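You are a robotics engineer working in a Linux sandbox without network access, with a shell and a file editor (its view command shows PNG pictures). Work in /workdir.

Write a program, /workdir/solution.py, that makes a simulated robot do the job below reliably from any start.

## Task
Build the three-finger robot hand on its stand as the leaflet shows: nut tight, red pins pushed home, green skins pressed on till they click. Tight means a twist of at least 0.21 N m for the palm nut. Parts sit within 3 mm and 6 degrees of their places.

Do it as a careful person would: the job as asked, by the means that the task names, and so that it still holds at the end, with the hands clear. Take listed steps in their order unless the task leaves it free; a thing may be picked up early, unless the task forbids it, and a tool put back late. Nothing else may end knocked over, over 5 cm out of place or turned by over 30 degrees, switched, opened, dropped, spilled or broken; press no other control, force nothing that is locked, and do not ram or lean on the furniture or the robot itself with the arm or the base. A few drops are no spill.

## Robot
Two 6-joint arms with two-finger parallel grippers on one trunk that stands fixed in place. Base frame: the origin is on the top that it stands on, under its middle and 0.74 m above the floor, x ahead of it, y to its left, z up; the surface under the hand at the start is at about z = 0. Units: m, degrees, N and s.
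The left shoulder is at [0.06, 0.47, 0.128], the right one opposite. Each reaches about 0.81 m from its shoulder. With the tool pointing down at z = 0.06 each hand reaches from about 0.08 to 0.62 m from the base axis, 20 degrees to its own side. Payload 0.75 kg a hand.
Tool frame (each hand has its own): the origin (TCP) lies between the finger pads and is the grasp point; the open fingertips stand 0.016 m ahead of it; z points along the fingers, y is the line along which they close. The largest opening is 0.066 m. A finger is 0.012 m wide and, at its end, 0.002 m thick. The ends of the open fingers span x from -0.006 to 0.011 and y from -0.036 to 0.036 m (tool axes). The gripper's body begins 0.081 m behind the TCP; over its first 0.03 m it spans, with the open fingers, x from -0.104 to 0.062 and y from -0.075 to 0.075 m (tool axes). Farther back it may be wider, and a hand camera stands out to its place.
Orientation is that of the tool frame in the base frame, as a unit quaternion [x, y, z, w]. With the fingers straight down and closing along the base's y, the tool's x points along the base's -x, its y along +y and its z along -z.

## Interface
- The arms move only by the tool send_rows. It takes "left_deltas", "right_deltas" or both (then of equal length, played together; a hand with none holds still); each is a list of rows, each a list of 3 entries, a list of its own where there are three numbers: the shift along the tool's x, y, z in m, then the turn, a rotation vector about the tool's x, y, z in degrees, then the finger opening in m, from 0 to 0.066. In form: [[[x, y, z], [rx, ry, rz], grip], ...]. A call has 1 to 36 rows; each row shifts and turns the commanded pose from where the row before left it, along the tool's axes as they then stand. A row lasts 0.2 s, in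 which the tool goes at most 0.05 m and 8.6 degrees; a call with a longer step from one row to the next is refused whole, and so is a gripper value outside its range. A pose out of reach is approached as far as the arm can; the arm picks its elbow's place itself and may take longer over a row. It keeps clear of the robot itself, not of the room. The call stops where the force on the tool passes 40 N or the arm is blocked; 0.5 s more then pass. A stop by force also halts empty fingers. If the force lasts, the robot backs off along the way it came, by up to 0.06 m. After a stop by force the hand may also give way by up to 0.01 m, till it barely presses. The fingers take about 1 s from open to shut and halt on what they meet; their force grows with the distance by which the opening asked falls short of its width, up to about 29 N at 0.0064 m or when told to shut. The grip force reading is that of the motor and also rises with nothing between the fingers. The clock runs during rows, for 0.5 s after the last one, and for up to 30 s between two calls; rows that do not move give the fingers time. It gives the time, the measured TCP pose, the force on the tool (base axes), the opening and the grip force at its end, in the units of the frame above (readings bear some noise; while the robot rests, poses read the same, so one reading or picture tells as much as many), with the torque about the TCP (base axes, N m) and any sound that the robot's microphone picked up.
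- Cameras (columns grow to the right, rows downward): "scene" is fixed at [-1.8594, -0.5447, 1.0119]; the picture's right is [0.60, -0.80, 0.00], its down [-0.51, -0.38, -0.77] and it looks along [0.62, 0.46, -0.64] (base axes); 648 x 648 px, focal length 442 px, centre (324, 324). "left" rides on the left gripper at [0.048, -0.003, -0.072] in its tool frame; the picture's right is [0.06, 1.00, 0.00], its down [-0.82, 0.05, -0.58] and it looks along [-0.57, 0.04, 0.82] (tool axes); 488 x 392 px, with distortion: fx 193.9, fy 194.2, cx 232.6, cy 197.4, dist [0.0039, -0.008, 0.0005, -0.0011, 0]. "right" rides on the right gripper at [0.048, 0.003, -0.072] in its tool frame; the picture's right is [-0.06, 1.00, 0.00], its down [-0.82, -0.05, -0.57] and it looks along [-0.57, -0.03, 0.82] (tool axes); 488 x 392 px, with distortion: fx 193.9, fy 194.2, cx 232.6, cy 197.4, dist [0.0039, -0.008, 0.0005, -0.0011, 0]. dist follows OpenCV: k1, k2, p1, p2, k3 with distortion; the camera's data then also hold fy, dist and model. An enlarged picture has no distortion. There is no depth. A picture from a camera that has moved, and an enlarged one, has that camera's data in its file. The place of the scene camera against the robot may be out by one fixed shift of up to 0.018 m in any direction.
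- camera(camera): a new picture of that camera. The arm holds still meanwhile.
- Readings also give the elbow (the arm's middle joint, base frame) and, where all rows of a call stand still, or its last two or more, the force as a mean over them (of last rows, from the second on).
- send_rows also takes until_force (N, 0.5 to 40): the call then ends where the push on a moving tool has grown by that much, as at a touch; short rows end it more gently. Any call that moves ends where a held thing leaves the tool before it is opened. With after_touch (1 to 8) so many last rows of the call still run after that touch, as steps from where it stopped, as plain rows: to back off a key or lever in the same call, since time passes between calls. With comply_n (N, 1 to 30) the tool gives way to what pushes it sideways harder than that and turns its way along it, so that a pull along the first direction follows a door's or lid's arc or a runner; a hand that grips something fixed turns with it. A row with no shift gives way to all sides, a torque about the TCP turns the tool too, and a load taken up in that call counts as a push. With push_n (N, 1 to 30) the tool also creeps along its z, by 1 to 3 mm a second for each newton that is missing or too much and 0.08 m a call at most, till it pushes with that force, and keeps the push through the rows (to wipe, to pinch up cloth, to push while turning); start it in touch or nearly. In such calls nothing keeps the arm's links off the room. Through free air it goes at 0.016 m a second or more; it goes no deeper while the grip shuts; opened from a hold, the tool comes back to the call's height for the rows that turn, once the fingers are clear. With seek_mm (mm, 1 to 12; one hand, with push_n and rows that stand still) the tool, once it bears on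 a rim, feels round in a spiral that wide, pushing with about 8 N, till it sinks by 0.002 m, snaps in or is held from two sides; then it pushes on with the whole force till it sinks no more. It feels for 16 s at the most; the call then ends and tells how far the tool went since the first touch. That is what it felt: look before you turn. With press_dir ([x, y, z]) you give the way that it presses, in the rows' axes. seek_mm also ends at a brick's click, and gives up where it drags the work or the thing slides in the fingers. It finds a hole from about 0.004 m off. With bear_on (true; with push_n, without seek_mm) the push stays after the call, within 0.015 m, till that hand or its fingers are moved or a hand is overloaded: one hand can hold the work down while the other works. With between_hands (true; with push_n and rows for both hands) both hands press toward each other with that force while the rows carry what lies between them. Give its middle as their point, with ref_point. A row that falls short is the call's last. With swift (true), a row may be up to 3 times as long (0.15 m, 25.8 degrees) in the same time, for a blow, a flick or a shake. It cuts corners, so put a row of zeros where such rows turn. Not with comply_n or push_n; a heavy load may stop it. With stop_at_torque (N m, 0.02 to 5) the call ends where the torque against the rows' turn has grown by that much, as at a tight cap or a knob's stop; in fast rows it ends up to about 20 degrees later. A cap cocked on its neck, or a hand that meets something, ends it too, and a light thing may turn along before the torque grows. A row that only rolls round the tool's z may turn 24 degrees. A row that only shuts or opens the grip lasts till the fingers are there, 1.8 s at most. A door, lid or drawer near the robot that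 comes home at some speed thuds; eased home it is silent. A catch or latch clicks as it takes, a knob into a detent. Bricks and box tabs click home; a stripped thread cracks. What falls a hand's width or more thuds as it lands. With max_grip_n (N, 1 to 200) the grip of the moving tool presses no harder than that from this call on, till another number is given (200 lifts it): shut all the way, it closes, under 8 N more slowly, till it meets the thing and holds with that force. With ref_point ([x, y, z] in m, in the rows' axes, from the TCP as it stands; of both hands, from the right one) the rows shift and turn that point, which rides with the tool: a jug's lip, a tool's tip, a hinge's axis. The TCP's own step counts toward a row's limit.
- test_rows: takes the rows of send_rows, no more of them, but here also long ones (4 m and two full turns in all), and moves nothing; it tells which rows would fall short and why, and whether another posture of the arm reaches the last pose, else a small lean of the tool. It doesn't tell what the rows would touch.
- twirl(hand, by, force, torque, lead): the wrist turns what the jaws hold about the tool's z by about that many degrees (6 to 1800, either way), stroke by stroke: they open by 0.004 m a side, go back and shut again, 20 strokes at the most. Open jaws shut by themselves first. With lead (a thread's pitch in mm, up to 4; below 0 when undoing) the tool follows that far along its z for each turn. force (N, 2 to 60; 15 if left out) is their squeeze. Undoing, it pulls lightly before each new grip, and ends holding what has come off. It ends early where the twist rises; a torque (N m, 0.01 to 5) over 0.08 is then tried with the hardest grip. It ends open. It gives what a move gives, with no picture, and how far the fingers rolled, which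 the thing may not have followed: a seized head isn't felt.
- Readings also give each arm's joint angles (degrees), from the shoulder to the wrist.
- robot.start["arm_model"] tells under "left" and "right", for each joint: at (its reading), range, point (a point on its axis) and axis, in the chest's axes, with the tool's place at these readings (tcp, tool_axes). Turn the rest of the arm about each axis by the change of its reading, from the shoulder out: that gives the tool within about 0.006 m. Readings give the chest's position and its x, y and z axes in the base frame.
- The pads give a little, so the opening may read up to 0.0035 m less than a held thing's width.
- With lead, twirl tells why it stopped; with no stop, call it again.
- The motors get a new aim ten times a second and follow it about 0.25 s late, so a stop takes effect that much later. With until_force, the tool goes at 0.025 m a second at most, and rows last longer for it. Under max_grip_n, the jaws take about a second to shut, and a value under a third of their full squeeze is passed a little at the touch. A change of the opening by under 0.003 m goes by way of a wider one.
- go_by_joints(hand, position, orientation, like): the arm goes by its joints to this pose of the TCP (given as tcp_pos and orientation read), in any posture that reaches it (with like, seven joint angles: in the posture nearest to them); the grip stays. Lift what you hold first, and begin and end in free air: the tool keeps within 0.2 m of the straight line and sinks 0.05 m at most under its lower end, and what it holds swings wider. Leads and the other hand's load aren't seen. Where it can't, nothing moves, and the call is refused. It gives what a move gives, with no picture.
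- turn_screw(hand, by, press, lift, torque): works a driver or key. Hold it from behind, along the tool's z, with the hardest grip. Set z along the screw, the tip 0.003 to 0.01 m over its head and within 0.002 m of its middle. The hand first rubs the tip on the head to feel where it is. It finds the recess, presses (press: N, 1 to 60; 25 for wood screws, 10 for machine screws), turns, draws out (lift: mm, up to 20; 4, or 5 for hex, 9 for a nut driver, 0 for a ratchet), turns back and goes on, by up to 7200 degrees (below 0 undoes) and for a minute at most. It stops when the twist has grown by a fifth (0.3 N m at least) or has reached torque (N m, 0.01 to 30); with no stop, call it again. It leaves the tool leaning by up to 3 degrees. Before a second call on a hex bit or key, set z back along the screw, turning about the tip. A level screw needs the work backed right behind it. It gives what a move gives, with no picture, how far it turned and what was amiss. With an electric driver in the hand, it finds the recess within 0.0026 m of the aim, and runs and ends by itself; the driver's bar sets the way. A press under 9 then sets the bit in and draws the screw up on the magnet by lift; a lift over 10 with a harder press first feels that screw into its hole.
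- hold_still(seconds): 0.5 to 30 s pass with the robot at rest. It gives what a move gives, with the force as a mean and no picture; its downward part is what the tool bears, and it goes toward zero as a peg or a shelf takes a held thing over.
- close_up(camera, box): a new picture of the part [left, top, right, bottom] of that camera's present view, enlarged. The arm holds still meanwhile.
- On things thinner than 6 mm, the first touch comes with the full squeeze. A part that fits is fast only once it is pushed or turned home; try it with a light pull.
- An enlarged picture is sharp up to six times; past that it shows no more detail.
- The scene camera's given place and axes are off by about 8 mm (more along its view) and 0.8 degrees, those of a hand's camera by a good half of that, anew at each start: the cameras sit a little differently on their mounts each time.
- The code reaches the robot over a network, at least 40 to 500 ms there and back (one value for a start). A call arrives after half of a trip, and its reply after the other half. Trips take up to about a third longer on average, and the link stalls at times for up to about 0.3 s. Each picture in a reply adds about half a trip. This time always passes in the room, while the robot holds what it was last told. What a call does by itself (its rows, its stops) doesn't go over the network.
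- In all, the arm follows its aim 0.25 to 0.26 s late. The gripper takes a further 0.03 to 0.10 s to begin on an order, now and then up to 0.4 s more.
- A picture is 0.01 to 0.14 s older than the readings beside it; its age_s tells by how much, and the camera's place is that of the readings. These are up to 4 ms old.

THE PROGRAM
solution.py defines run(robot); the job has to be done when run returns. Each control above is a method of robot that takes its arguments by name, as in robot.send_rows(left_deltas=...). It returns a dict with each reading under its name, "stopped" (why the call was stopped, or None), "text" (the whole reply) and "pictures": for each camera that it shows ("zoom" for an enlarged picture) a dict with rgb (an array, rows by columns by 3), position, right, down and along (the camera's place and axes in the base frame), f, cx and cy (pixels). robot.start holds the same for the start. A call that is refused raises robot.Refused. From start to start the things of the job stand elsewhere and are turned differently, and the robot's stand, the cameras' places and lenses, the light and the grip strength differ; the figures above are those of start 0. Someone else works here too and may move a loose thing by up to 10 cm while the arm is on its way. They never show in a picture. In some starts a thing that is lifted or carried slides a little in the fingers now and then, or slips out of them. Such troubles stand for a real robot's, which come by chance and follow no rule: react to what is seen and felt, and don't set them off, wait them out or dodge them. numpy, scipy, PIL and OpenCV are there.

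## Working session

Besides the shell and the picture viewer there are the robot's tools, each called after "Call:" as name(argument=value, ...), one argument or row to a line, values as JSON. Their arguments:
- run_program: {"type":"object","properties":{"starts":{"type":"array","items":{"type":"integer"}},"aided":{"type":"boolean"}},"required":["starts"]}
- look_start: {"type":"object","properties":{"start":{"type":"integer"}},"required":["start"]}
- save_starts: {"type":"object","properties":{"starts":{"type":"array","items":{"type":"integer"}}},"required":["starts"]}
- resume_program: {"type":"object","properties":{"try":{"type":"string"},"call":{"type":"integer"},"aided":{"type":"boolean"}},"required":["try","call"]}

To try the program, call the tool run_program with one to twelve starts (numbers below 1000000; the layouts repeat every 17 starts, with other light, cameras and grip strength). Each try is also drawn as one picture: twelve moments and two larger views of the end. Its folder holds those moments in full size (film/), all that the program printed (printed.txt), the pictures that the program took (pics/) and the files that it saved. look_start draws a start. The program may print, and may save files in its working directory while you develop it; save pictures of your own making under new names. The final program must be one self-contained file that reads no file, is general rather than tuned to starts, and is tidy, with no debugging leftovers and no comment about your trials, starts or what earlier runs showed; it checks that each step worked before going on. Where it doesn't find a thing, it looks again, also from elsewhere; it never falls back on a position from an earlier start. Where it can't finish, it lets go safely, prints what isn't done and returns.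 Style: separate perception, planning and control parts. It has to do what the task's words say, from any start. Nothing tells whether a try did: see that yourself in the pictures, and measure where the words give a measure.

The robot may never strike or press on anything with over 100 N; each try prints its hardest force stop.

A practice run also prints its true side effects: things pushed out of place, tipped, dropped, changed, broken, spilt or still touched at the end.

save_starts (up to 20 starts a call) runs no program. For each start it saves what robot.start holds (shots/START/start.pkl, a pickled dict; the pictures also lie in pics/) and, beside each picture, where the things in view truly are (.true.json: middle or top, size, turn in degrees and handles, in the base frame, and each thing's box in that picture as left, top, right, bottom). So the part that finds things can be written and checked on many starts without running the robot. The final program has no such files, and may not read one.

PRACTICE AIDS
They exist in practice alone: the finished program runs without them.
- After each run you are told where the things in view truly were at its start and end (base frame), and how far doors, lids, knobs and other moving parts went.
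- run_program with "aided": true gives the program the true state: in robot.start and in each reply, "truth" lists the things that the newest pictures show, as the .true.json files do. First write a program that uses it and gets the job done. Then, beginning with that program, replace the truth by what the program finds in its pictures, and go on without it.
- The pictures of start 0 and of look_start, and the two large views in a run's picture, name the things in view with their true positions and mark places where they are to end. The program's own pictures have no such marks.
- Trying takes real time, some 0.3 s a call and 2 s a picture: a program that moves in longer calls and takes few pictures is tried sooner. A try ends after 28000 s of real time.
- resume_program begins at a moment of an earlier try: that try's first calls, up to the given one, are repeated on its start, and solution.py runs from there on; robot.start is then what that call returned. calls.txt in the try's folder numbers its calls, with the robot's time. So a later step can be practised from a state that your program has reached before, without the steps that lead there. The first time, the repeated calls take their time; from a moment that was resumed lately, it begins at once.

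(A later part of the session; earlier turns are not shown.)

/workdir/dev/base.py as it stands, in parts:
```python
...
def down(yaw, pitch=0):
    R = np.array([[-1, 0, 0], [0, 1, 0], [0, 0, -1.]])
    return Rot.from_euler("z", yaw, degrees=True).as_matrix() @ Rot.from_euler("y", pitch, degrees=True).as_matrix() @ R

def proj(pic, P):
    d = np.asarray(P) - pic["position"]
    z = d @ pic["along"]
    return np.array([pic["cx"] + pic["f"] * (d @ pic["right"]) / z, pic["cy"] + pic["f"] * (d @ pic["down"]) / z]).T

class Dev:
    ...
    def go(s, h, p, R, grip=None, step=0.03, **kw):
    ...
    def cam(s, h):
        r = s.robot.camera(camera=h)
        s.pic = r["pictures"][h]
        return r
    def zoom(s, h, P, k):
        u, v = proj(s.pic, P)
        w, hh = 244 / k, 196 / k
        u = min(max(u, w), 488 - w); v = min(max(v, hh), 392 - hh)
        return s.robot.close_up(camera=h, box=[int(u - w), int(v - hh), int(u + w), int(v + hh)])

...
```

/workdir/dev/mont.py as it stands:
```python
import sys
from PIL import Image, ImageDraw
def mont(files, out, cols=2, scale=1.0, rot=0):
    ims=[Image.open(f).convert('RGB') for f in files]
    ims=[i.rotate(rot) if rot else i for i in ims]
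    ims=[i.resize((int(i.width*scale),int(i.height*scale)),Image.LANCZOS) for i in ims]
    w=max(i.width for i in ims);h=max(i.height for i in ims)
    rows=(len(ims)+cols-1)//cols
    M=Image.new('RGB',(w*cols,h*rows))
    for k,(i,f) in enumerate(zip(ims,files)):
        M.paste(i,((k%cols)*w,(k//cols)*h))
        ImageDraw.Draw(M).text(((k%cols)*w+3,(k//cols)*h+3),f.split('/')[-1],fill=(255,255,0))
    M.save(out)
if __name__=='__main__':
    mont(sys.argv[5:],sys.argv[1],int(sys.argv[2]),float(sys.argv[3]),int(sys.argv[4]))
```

View /tmp/m.png

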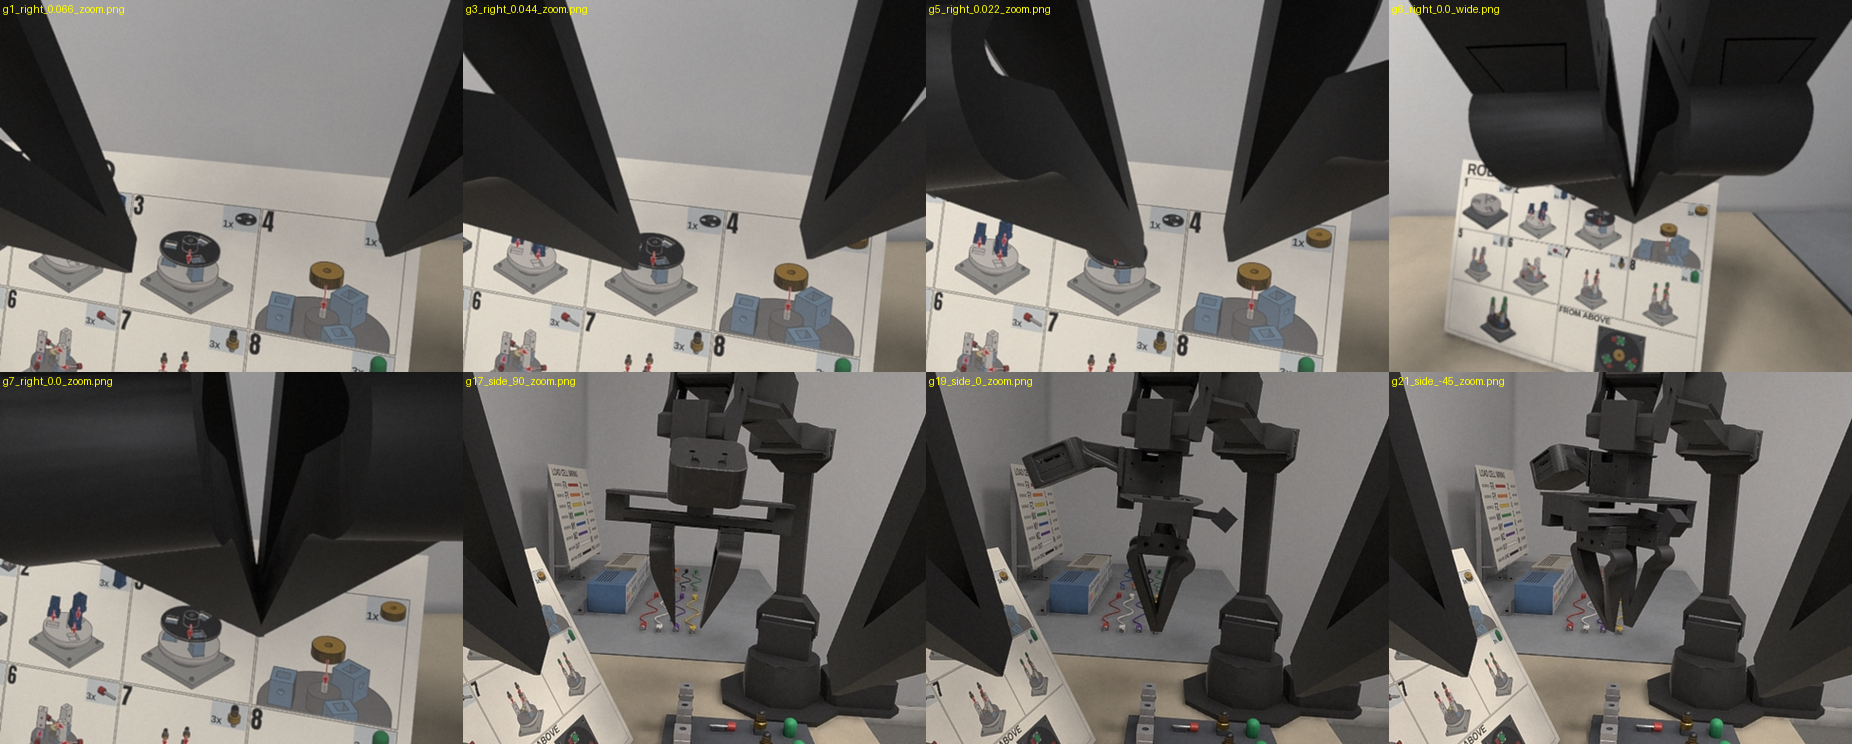

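```bash
cd /workdir; cat dev/base.py > solution.py; cat >> solution.py <<'EOF'

def run(robot):
    d = Dev(robot)
    rec = []
    seen = {}
    def shot(h, tag, T, yaw, elev, dist, pts):
        R = down(yaw, elev - 80)
        ray = R @ np.array([-np.sin(np.radians(10)), 0, np.cos(np.radians(10))])
        p = np.array(T) - ray * dist - R @ np.array([0.048, 0, -0.072])
        assert p[2] > 0.095, (tag, p)
        d.go(h, p, R)
        r = d.cam(h)
        for t in r["truth"]: seen[(t["name"], tuple(t["centre"]))] = t
        pics = [d.pic]
        for P, k in pts:
            pics.append(d.zoom(h, P, k)["pictures"]["zoom"])
        rec.append((tag, h, {k: v for k, v in d.last.items() if k not in ("pictures", "truth", "text")}, pics))
    link = [0.199, -0.264, 0.042]; pin = [0.142, -0.263, 0.014]; core = [0.087, -0.261, 0.026]; skin = [0.043, -0.26, 0.02]
    stand = [0.183, -0.051, 0.04]
    d.go("right", [0.2, -0.27, 0.25], down(0))
    for yaw, elev in ((0, 80), (45, 50), (90, 35), (135, 45), (180, 55), (90, 85)):
        shot("right", "B", [0.14, -0.263, 0.03], yaw, elev, 0.19, [([0.125, -0.263, 0.03], 1.5), (link, 3), (pin, 5), (core, 5), (skin, 5)])
    for yaw, elev in ((70, 85), (70, 35), (130, 50), (10, 55), (180, 70)):
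        shot("right", "S", stand, yaw, elev, 0.2, [(stand, 2), (np.add(stand, [0, 0, 0.02]), 3.5)])
    d.go("right", [0.25, -0.35, 0.25], down(0))
    kn = [0.027, 0.217, 0.028]; cover = [0.128, 0.25, 0.019]; nut = [0.14, 0.144, 0.014]
    d.go("left", [0.2, 0.3, 0.2], down(-45))
    for yaw, elev in ((-45, 70), (-90, 85), (-90, 35), (-135, 45), (-180, 30), (-200, 65)):
        shot("left", "A", [0.07, 0.217, 0.03], yaw, elev, 0.19, [([0.09, 0.214, 0.02], 1.5), (kn, 4.5), (cover, 2.3), (nut, 5)])
    pickle.dump((rec, seen), open("rec.pkl", "wb"))
EOF
```

```text
(no output)
```

Call:
run_program(
  starts=[0],
  aided=true,
)

```text
start 0: the program ran to its end; ended at 83 s after 101 calls; force stops 0; side effects: none; picture: runs/008_start0/film.png
truly, at the start (base frame, m): palm stand middle [0.183, -0.051, 0.042], turned -82.0 degrees; palm cover middle [0.128, 0.25, 0.019], turned -93.0 degrees; knuckle middle [0.03, 0.283, 0.028], turned -93.0 degrees; finger link middle [0.2, -0.202, 0.042], turned -91.0 degrees; hinge pin middle [0.143, -0.201, 0.014], turned -91.0 degrees; knuckle middle [0.027, 0.217, 0.028], turned -93.0 degrees; finger link middle [0.199, -0.264, 0.042], turned -91.0 degrees; hinge pin middle [0.142, -0.263, 0.014], turned -91.0 degrees; knuckle middle [0.024, 0.151, 0.028], turned -93.0 degrees; finger link middle [0.197, -0.326, 0.042], turned -91.0 degrees; hinge pin middle [0.14, -0.325, 0.014], turned -91.0 degrees; fingertip skin middle [0.043, -0.26, 0.02], turned -91.0 degrees; fingertip skin middle [0.041, -0.322, 0.02], turned -91.0 degrees; backdrop cloth middle [0.324, 0.408, 0.02], its own corners [[0.223, 0.483, 0.005], [0.269, 0.387, 0.001], [0.374, 0.317, 0.001], [0.364, 0.528, 0.001]], 28% lying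 open; robot hand leaflet middle [0.451, -0.154, 0.133], turned -108.0 degrees; finger kit board middle [0.119, -0.262, 0.015], turned -91.0 degrees
truly, at the end (base frame, m): palm stand middle [0.209, -0.003, 0.042], turned -80.0 degrees; palm cover middle [0.128, 0.25, 0.019], turned -93.0 degrees; knuckle middle [0.03, 0.283, 0.028], turned -93.0 degrees; finger link middle [0.2, -0.202, 0.042], turned -91.0 degrees; hinge pin middle [0.143, -0.201, 0.014], turned -91.0 degrees; knuckle middle [0.027, 0.217, 0.028], turned -93.0 degrees; finger link middle [0.199, -0.264, 0.042], turned -91.0 degrees; hinge pin middle [0.142, -0.263, 0.014], turned -91.0 degrees; knuckle middle [0.024, 0.151, 0.028], turned -93.0 degrees; finger link middle [0.197, -0.326, 0.042], turned -91.0 degrees; hinge pin middle [0.14, -0.325, 0.014], turned -91.0 degrees; fingertip skin middle [0.043, -0.26, 0.02], turned -91.0 degrees; fingertip skin middle [0.041, -0.322, 0.02], turned -91.0 degrees; knuckle kit board middle [0.089, 0.214, 0.008], turned -93.0 degrees; finger kit board middle [0.119, -0.262, 0.015], turned -91.0 degrees; robot hand leaflet middle [0.451, -0.154, 0.133], turned -108.0 degrees
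```

```bash
cd /workdir; cat > /tmp/a.py <<'EOF'
import pickle,sys,numpy as np
from PIL import Image
sys.path.insert(0,'/workdir/dev')
from mont import mont
rec,seen=pickle.load(open('runs/008_start0/rec.pkl','rb'))
for k,t in seen.items():
    if t['name'] in('sensor core','palm stand'): print(t)
fs=[]
for i,(tag,h,r,pics) in enumerate(rec):
    f='/tmp/g%d_%s.png'%(i,tag)
    Image.fromarray(pics[0]['rgb']).save(f)
    if i<12: fs.append(f)
    print(i,tag,r['clock'],r[h+'_tcp_pos'])
mont(fs,'/tmp/m.png',4,0.8,180)
EOF
python3 /tmp/a.py
```

```text
{'name': 'palm stand', 'centre': [0.183, -0.051, 0.042], 'size': [0.13, 0.13, 0.083], 'yaw': -82.0, 'tilt': 0, 'foot_top_z': [0.0, 0.083]}
{'name': 'sensor core', 'centre': [0.088, -0.199, 0.026], 'size': [0.019, 0.019, 0.036], 'yaw': -91.0, 'tilt': 0, 'foot_top_z': [0.008, 0.044]}
{'name': 'sensor core', 'centre': [0.087, -0.261, 0.026], 'size': [0.019, 0.019, 0.036], 'yaw': -91.0, 'tilt': 0, 'foot_top_z': [0.008, 0.044]}
{'name': 'sensor core', 'centre': [0.085, -0.323, 0.026], 'size': [0.019, 0.019, 0.036], 'yaw': -91.0, 'tilt': 0, 'foot_top_z': [0.008, 0.044]}
{'name': 'palm stand', 'centre': [0.209, -0.003, 0.042], 'size': [0.13, 0.13, 0.083], 'yaw': -80.0, 'tilt': 0, 'foot_top_z': [0.0, 0.083]}
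0 B 3.4 [0.1559, -0.2619, 0.1456]
1 B 8.0 [0.1097, -0.2943, 0.1364]
2 B 12.4 [0.1412, -0.3337, 0.1235]
3 B 16.7 [0.1756, -0.3019, 0.1334]
4 B 21.1 [0.1745, -0.2644, 0.1405]
5 B 26.7 [0.1392, -0.24, 0.143]
6 S 31.5 [0.1937, -0.0312, 0.1614]
7 S 34.9 [0.1581, -0.1239, 0.1311]
8 S 38.5 [0.2138, -0.093, 0.154]
9 S 43.6 [0.1436, -0.0605, 0.1577]
10 S 50.0 [0.1913, -0.052, 0.1648]
11 A 61.1 [0.0695, 0.2223, 0.1457]
12 A 65.1 [0.0713, 0.1947, 0.1397]
13 A 69.3 [0.0711, 0.2882, 0.121]
14 A 73.2 [0.1086, 0.2568, 0.1301]
15 A 77.2 [0.1493, 0.2188, 0.1138]
16 A 81.2 [0.0876, 0.2105, 0.1388]
```

View /tmp/m.png

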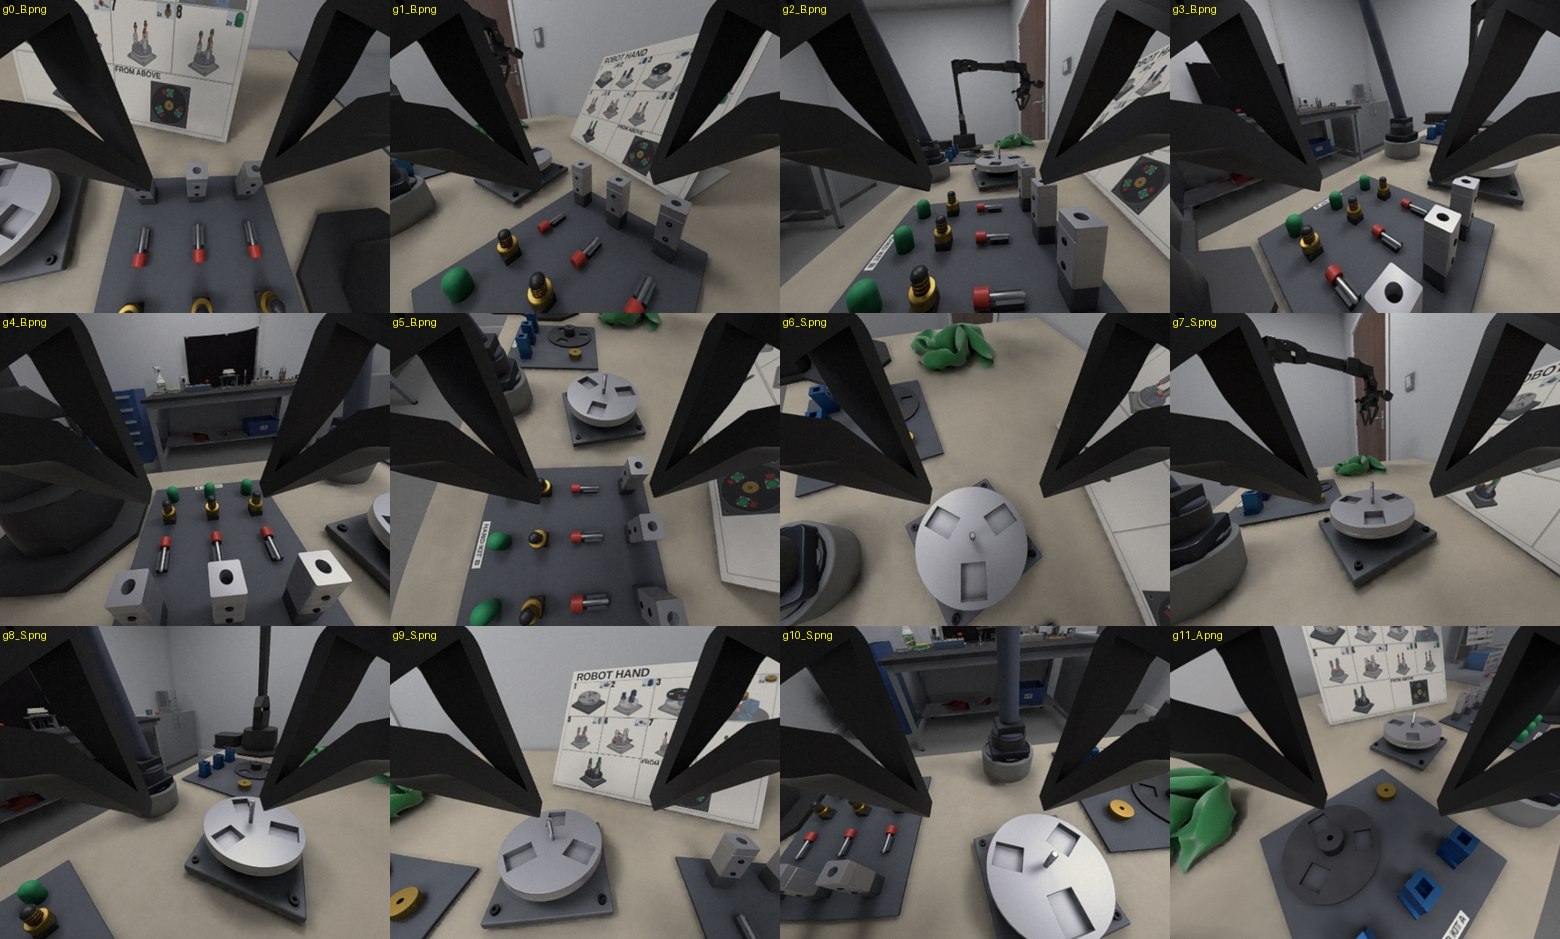

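```bash
mkdir -p /workdir/src; cd /workdir; cat > src/a_geometry.py <<'EOF'
"""Builds the three-finger robot hand on its stand, in the order of the leaflet.

Lengths are in millimetres and angles in degrees, except where the robot is spoken to.
"""
import cv2
import numpy as np
from scipy.spatial.transform import Rotation


# ======================================================================================
# Geometry
# ======================================================================================

def frame(position=(0, 0, 0), turn=(0, 0, 0)):
    """A pose from a position and a rotation vector in degrees."""
    pose = np.eye(4)
    pose[:3, :3] = cv2.Rodrigues(np.radians(np.asarray(turn, float)))[0]
    pose[:3, 3] = position
    return pose


def shift(x=0.0, y=0.0, z=0.0):
    return frame((x, y, z))


def spin(x=0.0, y=0.0, z=0.0):
    return frame(turn=(x, y, z))


def inverse(pose):
    back = np.eye(4)
    back[:3, :3] = pose[:3, :3].T
    back[:3, 3] = -pose[:3, :3].T @ pose[:3, 3]
    return back


def carry(pose, points):
    return np.asarray(points, float) @ pose[:3, :3].T + pose[:3, 3]


def turn_of(pose):
    return Rotation.from_matrix(pose[:3, :3]).as_rotvec(degrees=True)


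def offset_of(pose):
    """Shift and rotation vector of a pose, as six numbers."""
    return np.r_[pose[:3, 3], turn_of(pose)]


def heading(pose):
    return np.degrees(np.arctan2(pose[1, 0], pose[0, 0]))


def lean(pose):
    return np.degrees(np.arccos(np.clip(pose[2, 2], -1, 1)))


def wrap(angle, period=360.0):
    return (angle + period / 2) % period - period / 2


def unit(vectors):
    vectors = np.asarray(vectors, float)
    return vectors / np.maximum(np.linalg.norm(vectors, axis=-1, keepdims=True), 1e-12)


class Shape:
    """A rigid thing as the edges that it shows and the convex solids with which it hides others."""

    SPACING = 1.5

    def __init__(self):
        self.creases = np.zeros((0, 4, 3))      # point, tangent and the normals of both faces
        self.rounds = np.zeros((0, 4, 3))       # point on the axis, axis, (radius, normal's radial and axial part), -
        self.solids = []                        # (plane normals, plane offsets, centre, radius)

    def add(self, other, pose=np.eye(4)):
        turn = pose[:3, :3]
        creases = other.creases @ turn.T
        creases[:, 0] += pose[:3, 3]
        rounds = other.rounds.copy()
        rounds[:, 0], rounds[:, 1] = carry(pose, rounds[:, 0]), rounds[:, 1] @ turn.T
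        self.creases = np.concatenate([self.creases, creases])
        self.rounds = np.concatenate([self.rounds, rounds])
        for normals, offsets, centre, radius in other.solids:
            normals = normals @ turn.T
            self.solids.append((normals, offsets + normals @ pose[:3, 3], carry(pose, centre), radius))
        return self

    def _crease(self, points, tangents, one, other):
        rows = np.stack(np.broadcast_arrays(points, tangents, one, other), axis=1)
        self.creases = np.concatenate([self.creases, rows])

    def line(self, start, end, one, other, spacing=SPACING):
        start, end = np.asarray(start, float), np.asarray(end, float)
        length = np.linalg.norm(end - start)
        count = max(1, int(round((length - 1.5) / spacing)))
        margin = min(0.75 / length, 0.4)
        along = margin + (1 - 2 * margin) * (np.arange(count) + 0.5) / count
        self._crease(start + along[:, None] * (end - start), unit(end - start), np.array(one, float), np.array(other, float))
        return self

    def rim(self, length, width, z, spacing=SPACING):
        """A rectangular outline on a face that looks up."""
        corners = [(sx * length / 2, sy * width / 2, z) for sx, sy in ((1, 1), (-1, 1), (-1, -1), (1, -1))]
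        for i in range(4):
            self.line(corners[i - 1], corners[i], (0, 0, 1), (0, 0, 1), spacing)
        return self

    def ring(self, radius, z, one=(0, 1), other=(0, 1), spacing=SPACING):
        """A circle about z; the faces' normals are given by their radial and axial part."""
        count = max(20, int(2 * np.pi * radius / spacing))
        angle = (np.arange(count) + 0.5) * 2 * np.pi / count
        out = np.stack([np.cos(angle), np.sin(angle), 0 * angle], axis=1)
        up = np.array([0.0, 0.0, 1.0])
        self._crease(out * radius + up * z, np.cross(up, out), out * one[0] + up * one[1], out * other[0] + up * other[1])
        return self

    def box(self, length, width, bottom, top, spacing=SPACING):
        half = np.array([length, width, top - bottom]) / 2
        centre = np.array([0, 0, (bottom + top) / 2])
        axes = np.eye(3)
        for i in range(3):
            j, k = (i + 1) % 3, (i + 2) % 3
            for one in (axes[j], -axes[j]):
                for other in (axes[k], -axes[k]):
                    middle = centre + (one + other) * half
                    self.line(middle - axes[i] * half, middle + axes[i] * half, one, other, spacing)
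        normals = np.vstack([axes, -axes])
        self.solids.append((normals, normals @ centre + np.tile(half, 2), centre, np.linalg.norm(half)))
        return self

    def turned(self, profile, spacing=SPACING):
        """A convex body about z, from its (radius, z) corners, bottom to top."""
        profile = np.array([(0, profile[0][1])] + list(profile) + [(0, profile[-1][1])], float)
        steps = np.diff(profile, axis=0)
        lengths = np.linalg.norm(steps, axis=1)
        faces = unit(np.stack([steps[:, 1], -steps[:, 0]], axis=1))
        angle = np.arange(16) * np.pi / 8
        normals, offsets = [(0, 0, -1), (0, 0, 1)], [-profile[0, 1], profile[-1, 1]]
        for i in range(1, len(steps)):
            if lengths[i] > 0 and lengths[i - 1] > 0 and faces[i] @ faces[i - 1] < 0.8:
                self.ring(*profile[i], faces[i - 1], faces[i], spacing)
            if i == len(steps) - 1:
                break
            count = max(1, int(round(lengths[i] / spacing)))
            for radius, z in profile[i] + steps[i] * ((np.arange(count) + 0.5) / count)[:, None]:
                row = [[(0, 0, z), (0, 0, 1), (radius, *faces[i]), (0, 0, 0)]]
                self.rounds = np.concatenate([self.rounds, row])
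            normals += [(faces[i][0] * np.cos(a), faces[i][0] * np.sin(a), faces[i][1]) for a in angle]
            offsets += [faces[i] @ (profile[i] * (0.98, 1))] * len(angle)
        centre = np.array([0, 0, (profile[0, 1] + profile[-1, 1]) / 2])
        radius = np.linalg.norm(profile - (0, centre[2]), axis=1).max()
        self.solids.append((np.array(normals, float), np.array(offsets), centre, radius))
        return self

    def edges(self, eye):
        """Points and tangents of the creases and outlines that face the eye."""
        sight = unit(eye - self.creases[:, 0])
        facing = np.maximum((sight * self.creases[:, 2]).sum(1), (sight * self.creases[:, 3]).sum(1)) > 0.03
        points, tangents = [self.creases[facing, 0]], [self.creases[facing, 1]]
        base, axis, (radius, radial, axial) = self.rounds[:, 0], self.rounds[:, 1], self.rounds[:, 2].T
        height = ((eye - base) * axis).sum(1)
        aside = eye - base - axis * height[:, None]
        cosine = (radius - axial * height / np.maximum(radial, 1e-6)) / np.maximum(np.linalg.norm(aside, axis=1), 1e-6)
        real = np.abs(cosine) < 1
        sine = np.sqrt(np.maximum(1 - cosine ** 2, 0))
        for side in (1, -1):
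            out = unit(aside) * cosine[:, None] + np.cross(axis, unit(aside)) * (side * sine)[:, None]
            point = base + out * radius[:, None]
            points.append(point[real])
            tangents.append(unit(np.cross(out * radial[:, None] + axis * axial[:, None], eye - point))[real])
        return np.concatenate(points), np.concatenate(tangents)

    def hides(self, points, eye, grown=-0.12):
        """Which of the points the solids hide from the eye."""
        hidden = np.zeros(len(points), bool)
        rays = eye - points
        span = np.maximum((rays ** 2).sum(1), 1e-9)
        for normals, offsets, centre, radius in self.solids:
            nearest = np.clip(((centre - points) * rays).sum(1) / span, 0, 1)
            miss = np.linalg.norm(points + rays * nearest[:, None] - centre, axis=1)
            near = np.flatnonzero((miss < radius + max(grown, 0)) & ~hidden)
            if len(near):
                room, rate = offsets + grown - points[near] @ normals.T, rays[near] @ normals.T
                reach = room / np.where(np.abs(rate) < 1e-9, 1e-9, rate)
                enter = np.where(rate <= -1e-9, reach, 0).max(1)
                leave = np.where(rate > -1e-9, reach, 1).min(1)
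                hidden[near] = enter < leave
        return hidden
EOF
cat > src/c_vision.py <<'EOF'


# ======================================================================================
# Perception: pictures and fitting shapes to them
# ======================================================================================

class Picture:
    """One undistorted picture of a hand camera."""

    def __init__(self, data):
        rgb = np.ascontiguousarray(data["rgb"])
        self.f = float(data["f"])
        self.centre = np.array([data["cx"], data["cy"]], float) - 0.5
        if data.get("dist") is not None:
            lens = np.array([[self.f, 0, self.centre[0]], [0, data.get("fy", self.f), self.centre[1]], [0, 0, 1]])
            ideal = np.array([[self.f, 0, self.centre[0]], [0, self.f, self.centre[1]], [0, 0, 1]])
            maps = cv2.initUndistortRectifyMap(lens, np.array(data["dist"], float), None, ideal, rgb.shape[1::-1], cv2.CV_32F)
            rgb = cv2.remap(rgb, *maps, cv2.INTER_CUBIC, borderMode=cv2.BORDER_REPLICATE)
        self.rgb = rgb
        self.size = np.array(rgb.shape[1::-1])
        self.tones = cv2.GaussianBlur(np.sqrt(rgb.astype(np.float32) + 12) * 16, (0, 0), 0.7)
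        self.grain = max(float(np.median(np.linalg.norm(np.diff(self.tones, axis=1), axis=2))), 0.25)

    def project(self, points):
        return self.centre + self.f * points[..., :2] / np.maximum(points[..., 2:], 1.0)

    def rays(self, pixels):
        pixels = (np.asarray(pixels, float) - self.centre) / self.f
        return np.concatenate([pixels, np.ones_like(pixels[..., :1])], axis=-1)

    def holds(self, pixels, margin=3):
        return ((pixels > margin) & (pixels < self.size - 1 - margin)).all(axis=-1)

    def sample(self, image, pixels):
        pixels = np.asarray(pixels, np.float32)
        return cv2.remap(image, pixels[..., 0], pixels[..., 1], cv2.INTER_LINEAR, borderMode=cv2.BORDER_REPLICATE)

    def contrast(self, pixels, normals, reach):
        """How strong an edge lies across each normal, in grains, at whole pixels up to the reach."""
        steps = np.arange(-reach - 1, reach + 2)
        line = pixels[:, None] + normals[:, None] * steps[None, :, None]
        along = (normals[:, ::-1] * (1, -1))[:, None]
        tones = sum(self.sample(self.tones, line + along * side) for side in (-1.5, 0, 1.5)) / 3
        return np.linalg.norm(tones[:, 2:] - tones[:, :-2], axis=2) / (2 * self.grain)

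    def crossings(self, pixels, normals, reach):
        """The edges along each normal: their distances and how far each can be trusted."""
        strength = self.contrast(pixels, normals, reach + 1)
        before, here, after = strength[:, :-2], strength[:, 1:-1], strength[:, 2:]
        peak = (here >= before) & (here > after)
        distance = np.arange(-reach, reach + 1) + 0.5 * (before - after) / np.minimum(before - 2 * here + after, -1e-6)
        trust = np.clip((here - 1.0) / 2.5, 0, 1) * np.sqrt(here / np.maximum(here.max(1, keepdims=True), 1e-6))
        return distance, np.where(peak, trust, 0)


def visible_edges(shape, pose, blockers=()):
    """Edge points and tangents of the posed shape that the camera sees, in the shape's frame."""
    eye = inverse(pose)[:3, 3]
    points, tangents = shape.edges(eye)
    seen = carry(pose, points)
    keep = (seen[:, 2] > 15) & (np.abs(seen[:, :2]) < 1.4 * seen[:, 2:]).all(1)
    points, tangents, seen = points[keep], tangents[keep], seen[keep]
    keep = ~shape.hides(points, eye)
    for other, other_pose in blockers:
        back = inverse(other_pose)
        keep[keep] = ~other.hides(carry(back, seen[keep]), back[:3, 3], grown=0.4)
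    return points[keep], tangents[keep]


def edges_in(picture, pose, points, tangents):
    """Those edge points that lie in the picture, with their pixels and normals there."""
    seen = carry(pose, points)
    pixels = picture.project(seen)
    along = picture.project(seen + 0.1 * tangents @ pose[:3, :3].T) - pixels
    keep = picture.holds(pixels) & (np.linalg.norm(along, axis=1) > 0.012 * picture.f / seen[:, 2])
    return points[keep], pixels[keep], unit(along[keep])[:, ::-1] * (1, -1)


class Fit:
    """A shape's pose in the camera's frame, with the share of its edges that the pictures bear out."""

    def __init__(self, pose, score=0.0, count=0, spread=None):
        self.pose, self.score, self.count, self.spread = pose, score, count, spread


def fit_shape(shape, guess, pictures, leeway, about=None, blockers=(), reaches=(8, 4, 2, 2), start=None):
    """Moves a shape onto the edges in pictures that were all taken from one place.

    leeway: how far the guess may be out, along and about the axes of the frame `about`.
    """
    about = guess if about is None else about
    local = inverse(about) @ guess
    state = np.zeros(6) if start is None else offset_of(inverse(about) @ start @ inverse(local))
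    stiffness = np.diag(1 / np.square(np.asarray(leeway, float)))
    pose = about @ frame(state[:3], state[3:]) @ local
    found = Fit(pose)
    for reach in reaches:
        edges = visible_edges(shape, pose, blockers)
        sets = []
        for picture in pictures:
            points, pixels, normals = edges_in(picture, pose, *edges)
            if len(points):
                sets.append((picture, points, pixels, normals, *picture.crossings(pixels, normals, reach)))
        if sum(len(entry[1]) for entry in sets) < 12:
            return Fit(pose)
        for width in np.linspace(0.6, 0.35, 4) * reach:
            system, pull, agreed = stiffness.copy(), -stiffness @ state, []
            for picture, points, pixels, normals, distance, trust in sets:
                seen = carry(pose, points)
                errors = distance - ((picture.project(seen) - pixels) * normals).sum(1)[:, None]
                weights = trust * np.exp(-0.5 * np.square(errors / width))
                best = (np.arange(len(points)), weights.argmax(1))
                error, weight = errors[best], weights[best] / (2.0 * width) ** 2
                slope = np.c_[normals, -(normals * seen[:, :2]).sum(1) / seen[:, 2]] * picture.f / seen[:, 2:]
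                slope, arm = slope @ about[:3, :3], carry(inverse(about), seen) - state[:3]
                jacobian = np.c_[slope, np.radians(np.cross(arm, slope))]
                system += jacobian.T @ (jacobian * weight[:, None])
                pull += jacobian.T @ (weight * error)
                agreed.append(np.minimum(2 * trust[best], 1) * (np.abs(error) < 1.0))
            state = state + np.linalg.solve(system, pull)
            pose = about @ frame(state[:3], state[3:]) @ local
        agreed = np.concatenate(agreed)
        found = Fit(pose, agreed.mean(), len(agreed), np.sqrt(np.diag(np.linalg.inv(system))))
    return found


def slide_onto(shape, guess, picture, reach, blockers=(), tries=3):
    """Poses at which the shape, slid across the picture by up to reach pixels, lies best on its edges."""
    points, pixels, normals = edges_in(picture, guess, *visible_edges(shape, guess, blockers))
    if len(points) < 12:
        return [guess]
    every = max(1, len(points) // 400)
    pixels, normals = pixels[::every], normals[::every]
    span = int(reach * 1.42) + 2
    strength = np.clip((picture.contrast(pixels, normals, span) - 1.0) / 4, 0, 1).astype(np.float32)
    strength = cv2.GaussianBlur(strength, (7, 1), 1.5)
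    grid = np.stack(np.meshgrid(*[np.arange(-reach, reach + 1)] * 2), axis=-1)
    index = np.rint(grid.reshape(-1, 2) @ normals.T).astype(int) + span
    votes = strength[np.arange(len(pixels)), index].mean(1).reshape(grid.shape[:2]).astype(np.float32)
    peaks = np.argwhere(votes >= cv2.dilate(votes, np.ones((7, 7))))
    peaks = sorted(peaks, key=lambda peak: -votes[tuple(peak)])[:tries]
    depth = carry(guess, points)[:, 2].mean()
    return [shift(*(grid[tuple(peak)] * depth / picture.f)) @ guess for peak in peaks
            if votes[tuple(peak)] > 0.7 * votes[tuple(peaks[0])]]
EOF
cat > dev/lib.py <<'EOF'
import glob, os, pickle, sys
import numpy as np, cv2
np.set_printoptions(precision=2, suppress=True, linewidth=200)
_src = ''.join(open(f).read() for f in sorted(glob.glob('/workdir/src/*.py')))
exec(compile(_src, 'src', 'exec'), globals())

def cam_pose(p):
    T = np.eye(4)
    T[:3, :3] = Rotation.from_matrix(np.array([p['right'], p['down'], p['along']]).T).as_matrix()
    T[:3, 3] = np.array(p['position']) * 1000
    return T

def overlay(pic, items, scale=2, blockers=(), gain=1.0, crop=None):
    im = np.clip(255 * (pic.rgb / 255.) ** (1 / gain), 0, 255).astype(np.uint8)
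    im = cv2.resize(im, None, fx=scale, fy=scale, interpolation=cv2.INTER_CUBIC)
    for k, (shape, pose) in enumerate(items):
        others = [it for j, it in enumerate(items) if j != k] + list(blockers)
        pts, px, nr = edges_in(pic, pose, *visible_edges(shape, pose, others))
        if not len(pts): continue
        d, t = pic.crossings(px, nr, 2)
        ok = ((np.abs(d) < 1) & (t > 0.25)).any(1)
        for (u, v), o in zip((px + 0.5) * scale - 0.5, ok):
            cv2.circle(im, (int(round(u * 16)), int(round(v * 16))), 14, (0, 255, 0) if o else (255, 0, 255), -1, cv2.LINE_AA, 4)
    if crop is not None:
        im = im[int(crop[1]*scale):int(crop[3]*scale), int(crop[0]*scale):int(crop[2]*scale)]
    return im[::-1, ::-1]

def sheet(ims, cols=2, out='/tmp/m.png', labels=None):
    h = max(i.shape[0] for i in ims); w = max(i.shape[1] for i in ims)
    rows = (len(ims) + cols - 1) // cols
    M = np.zeros((h * rows, w * cols, 3), np.uint8)
    for k, i in enumerate(ims):
        y, x = (k // cols) * h, (k % cols) * w
        M[y:y + i.shape[0], x:x + i.shape[1]] = i
        cv2.putText(M, str(labels[k] if labels else k), (x + 3, y + 14), 0, 0.5, (255, 255, 0), 1)
    cv2.imwrite(out, M[..., ::-1])
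EOF
cat > /tmp/a.py <<'EOF'
import sys; sys.path.insert(0,'/workdir/dev')
from lib import *
rec,seen=pickle.load(open('runs/008_start0/rec.pkl','rb'))
ims=[]
for i,j in ((7,1),(7,2),(6,1),(8,1),(15,2),(14,2)):
    ims.append(overlay(Picture(rec[i][3][j]),[],1.3,gain=1.4))
sheet(ims,3)
EOF
python3 /tmp/a.py
```

```text
(no output)
```

View /tmp/m.png

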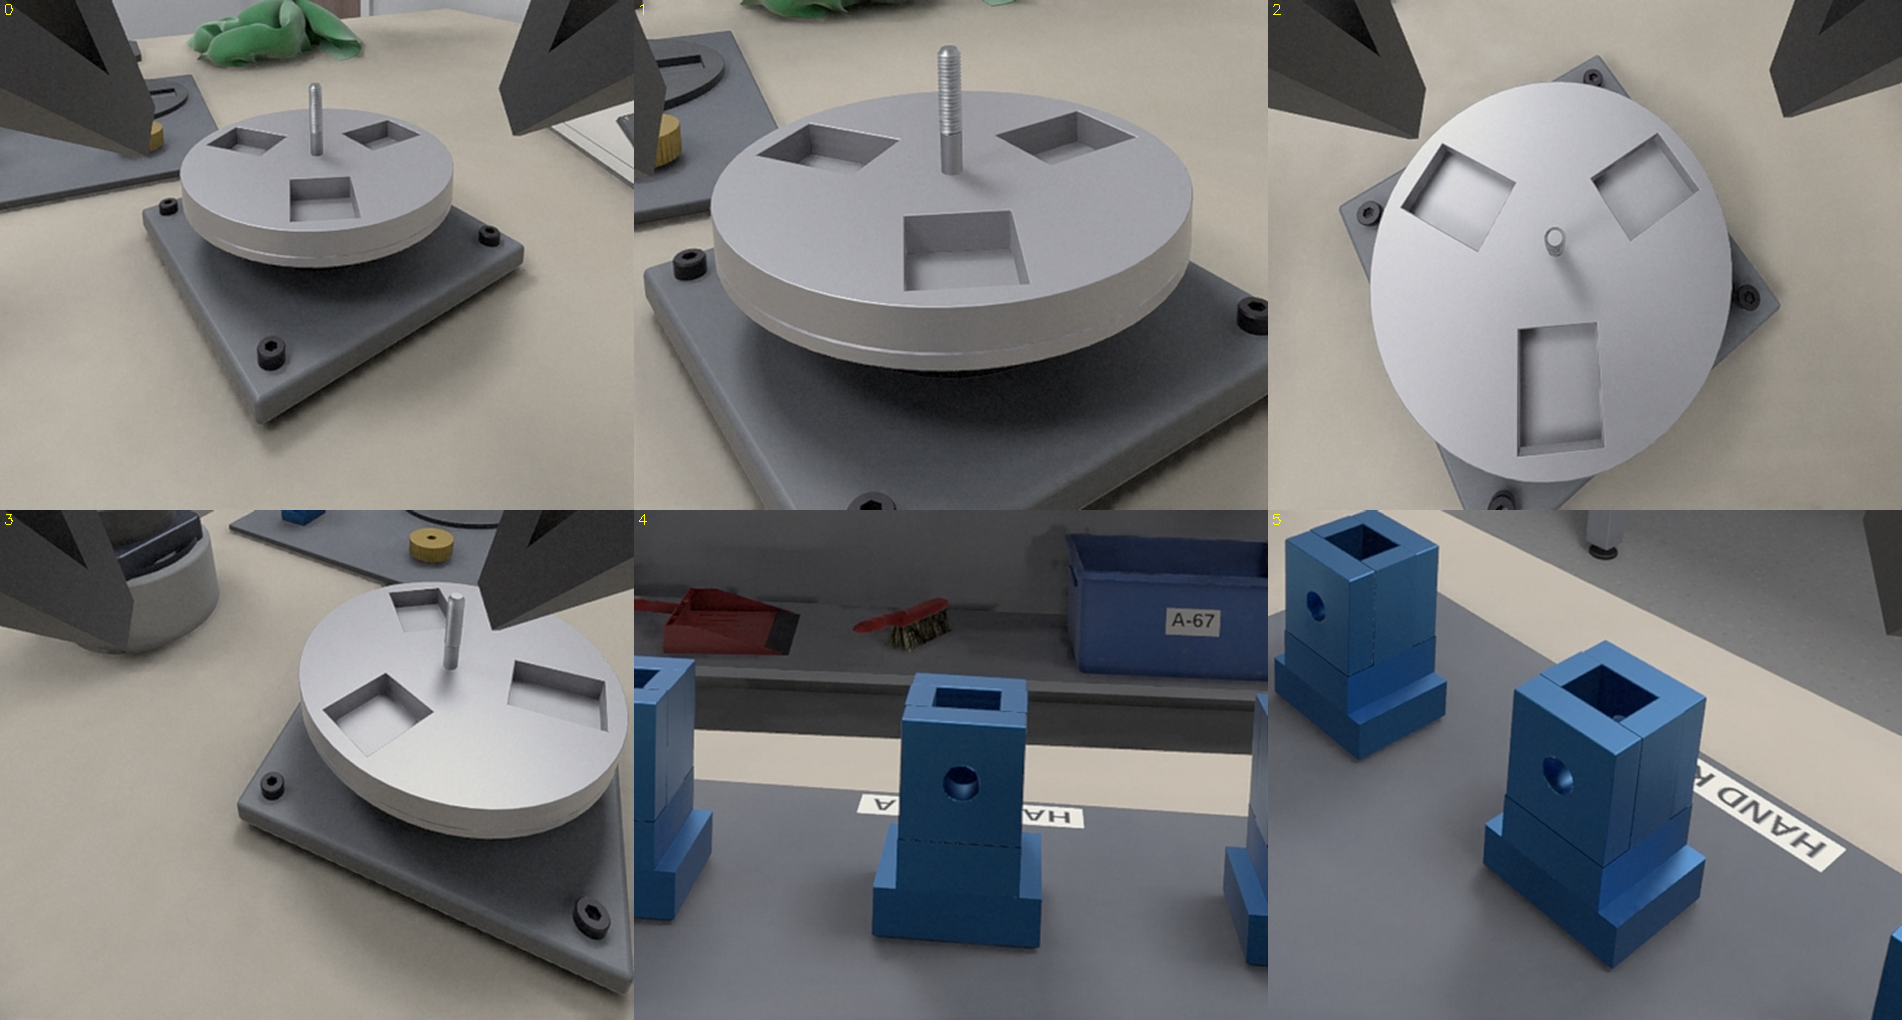

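```bash
cd /workdir; cat > dev/ba.py <<'EOF'
from lib import *
def bundle(make, par, free, views, reaches=(6,4,3,2,2,2), verbose=True):
    """views: list of dict(pose=cam<-obj, pics=[Picture], block=[(shape,pose)], make=optional, leeway=optional)"""
    par = dict(par)
    nv, nf = len(views), len(free)
    for reach in reaches:
        cache = {}
        def shapes_for(mk):
            if mk not in cache:
                cache[mk] = (mk(par), [[mk({**par, k: par[k] + e}) for e in (1e-3, -1e-3)] for k in free])
            return cache[mk]
        rows = []
        for vi, v in enumerate(views):
            shape, pert = shapes_for(v.get('make', make))
            pose = v['pose']; eye = inverse(pose)[:3, 3]
            P, Tn = shape.edges(eye)
            D = np.zeros((len(P), 3, nf))
            for k, pr in enumerate(pert):
                for s, e in zip(pr, (1e-3, -1e-3)):
                    P2, _ = s.edges(eye)
                    if P2.shape == P.shape and np.abs(P2 - P).max() < 0.2:
                        D[:, :, k] = (P2 - P) / e; break
            keep = ~shape.hides(P, eye) & (carry(pose, P)[:, 2] > 15)
            for o, op in v.get('block', []):
                b = inverse(op); keep &= ~o.hides(carry(b @ pose, P), b[:3, 3], 0.4)
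            for pic in v['pics']:
                S = carry(pose, P); px = pic.project(S)
                al = pic.project(S + 0.1 * Tn @ pose[:3, :3].T) - px
                ok = keep & pic.holds(px) & (np.linalg.norm(al, axis=1) > 0.012 * pic.f / S[:, 2])
                if ok.sum() < 3: continue
                nr = unit(al[ok])[:, ::-1] * (1, -1); S = S[ok]
                d, t = pic.crossings(px[ok], nr, reach)
                sl = np.c_[nr, -(nr * S[:, :2]).sum(1) / S[:, 2]] * pic.f / S[:, 2:] @ pose[:3, :3]
                J = np.zeros((len(S), 6 * nv + nf), np.float32)
                J[:, 6 * vi:6 * vi + 6] = np.c_[sl, np.radians(np.cross(P[ok], sl))]
                J[:, 6 * nv:] = np.einsum('ni,nik->nk', sl, D[ok])
                rows.append((J, d, t))
        J = np.concatenate([r[0] for r in rows]).astype(float); d = np.concatenate([r[1] for r in rows]); t = np.concatenate([r[2] for r in rows])
        x = np.zeros(J.shape[1])
        damp = np.concatenate([1 / np.square(v.get('leeway', [3] * 6)) for v in views] + [np.ones(nf)])
        for w in np.linspace(0.6, 0.35, 5) * reach:
            e = d - (J @ x)[:, None]; W = t * np.exp(-0.5 * (e / w) ** 2); b = (np.arange(len(e)), W.argmax(1))
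            e, W = e[b], W[b]
            H = J.T @ (J * W[:, None]) + np.diag(damp)
            x += np.linalg.solve(H, J.T @ (W * e) - damp * x)
        for vi, v in enumerate(views): v['pose'] = v['pose'] @ frame(x[6 * vi:6 * vi + 3], x[6 * vi + 3:6 * vi + 6])
        for k, n in enumerate(free): par[n] += x[6 * nv + k]
    if verbose:
        sd = np.sqrt(np.diag(np.linalg.inv(H)))[6 * nv:]
        print('inl %.2f rms %.2f' % ((W > 0.2).mean(), np.sqrt((W * e * e).sum() / W.sum())), ' '.join('%s=%.2f(%.2f)' % (n, par[n], s) for n, s in zip(free, sd)))
    return par

def acquire(shape, guess, pics, reach=40, leeway=(8,8,8,4,4,4), blockers=()):
    best = None
    for g in slide_onto(shape, guess, pics[0], reach, blockers, tries=4):
        c = carry(g, shape.creases[:,0].mean(0))
        f = fit_shape(shape, g, pics[:1], leeway, about=shift(*c), reaches=(14, 10, 7, 5, 3, 2), blockers=blockers)
        if best is None or f.score > best.score: best = f
    if len(pics) > 1:
        best = fit_shape(shape, best.pose, pics, leeway, about=shift(*c), reaches=(5, 3, 2), blockers=blockers)
    return best
EOF
cat > /tmp/a.py <<'EOF'
import sys; sys.path.insert(0,'/workdir/dev')
from ba import *
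rec,seen=pickle.load(open('runs/008_start0/rec.pkl','rb'))
def stand(p):
    s=Shape().box(p['pw'],p['pw'],0,p['ph'],3)
    s.turned([(p['r'],p['zb']),(p['r'],p['zt'])],2)
    s.turned([(p['sr'],p['zt']),(p['sr'],p['sz']-1),(p['sr']-1,p['sz'])])
    for k in range(3):
        s.add(Shape().rim(p['pl'],p['pb'],p['zt']), spin(z=120*k)@shift(p['pr']))
    for k in range(4):
        s.add(Shape().turned([(p['br'],p['ph']),(p['br'],p['bz'])]), spin(z=90*k)@shift(p['bx'],p['bx']))
    return s
p=dict(pw=130,ph=12,r=58,zb=33,zt=48,sr=3,sz=83,pl=31.5,pb=25.5,pr=38,br=4.2,bz=17,bx=54)
Tw=shift(209,-3,0)@spin(z=10)
views=[]
for i in range(6,11):
    pics=[Picture(q) for q in rec[i][3]]
    g=inverse(cam_pose(rec[i][3][0]))@Tw
    f=acquire(stand(p),g,pics,25)
    print(i,f.score,offset_of(g@inverse(f.pose)))
    views.append(dict(pose=f.pose,pics=pics[1:],g=g))
p=bundle(stand,p,[k for k in p if k!='pw'],views,reaches=(12,10,8,6,4,3,2,2,2))
for v in views: print(offset_of(v['g']@inverse(v['pose'])))
sheet([overlay(v['pics'][0],[(stand(p),v['pose'])],1.3) for v in views],3)
EOF
time python3 /tmp/a.py
```

```text
6 0.18592955 [  9.64   7.87 -10.48   0.74  -7.02   1.93]
7 0.58956194 [-0.66  2.17  7.56  2.09 -1.37  0.01]
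8 0.5132857 [-0.13  1.81  6.24  3.63  0.32  2.62]
9 0.5285987 [ 6.52 10.07 13.12  0.03 -3.19  0.19]
10 0.5785544 [-1.52 -1.03  5.9   2.45  1.24  4.32]
inl 0.79 rms 0.38 ph=13.32(0.09) r=60.16(0.03) zb=35.93(0.09) zt=49.81(0.09) sr=2.85(0.02) sz=83.14(0.11) pl=31.20(0.04) pb=25.24(0.03) pr=38.19(0.03) br=4.34(0.02) bz=18.70(0.10) bx=54.33(0.03)
[ 37.63  -1.4  -21.81  -2.79 -14.04   1.81]
[-0.74  0.49  4.7   1.17 -1.32 -0.05]
[ 2.45 -0.65  1.5   2.27 -0.03  2.35]
[ 2.79  5.45  8.1  -1.82 -2.38  0.71]
[ 5.61 -0.97  0.41  1.57 -0.12  3.03]
real	0m3.404s
user	0m4.785s
sys	0m0.239s
```

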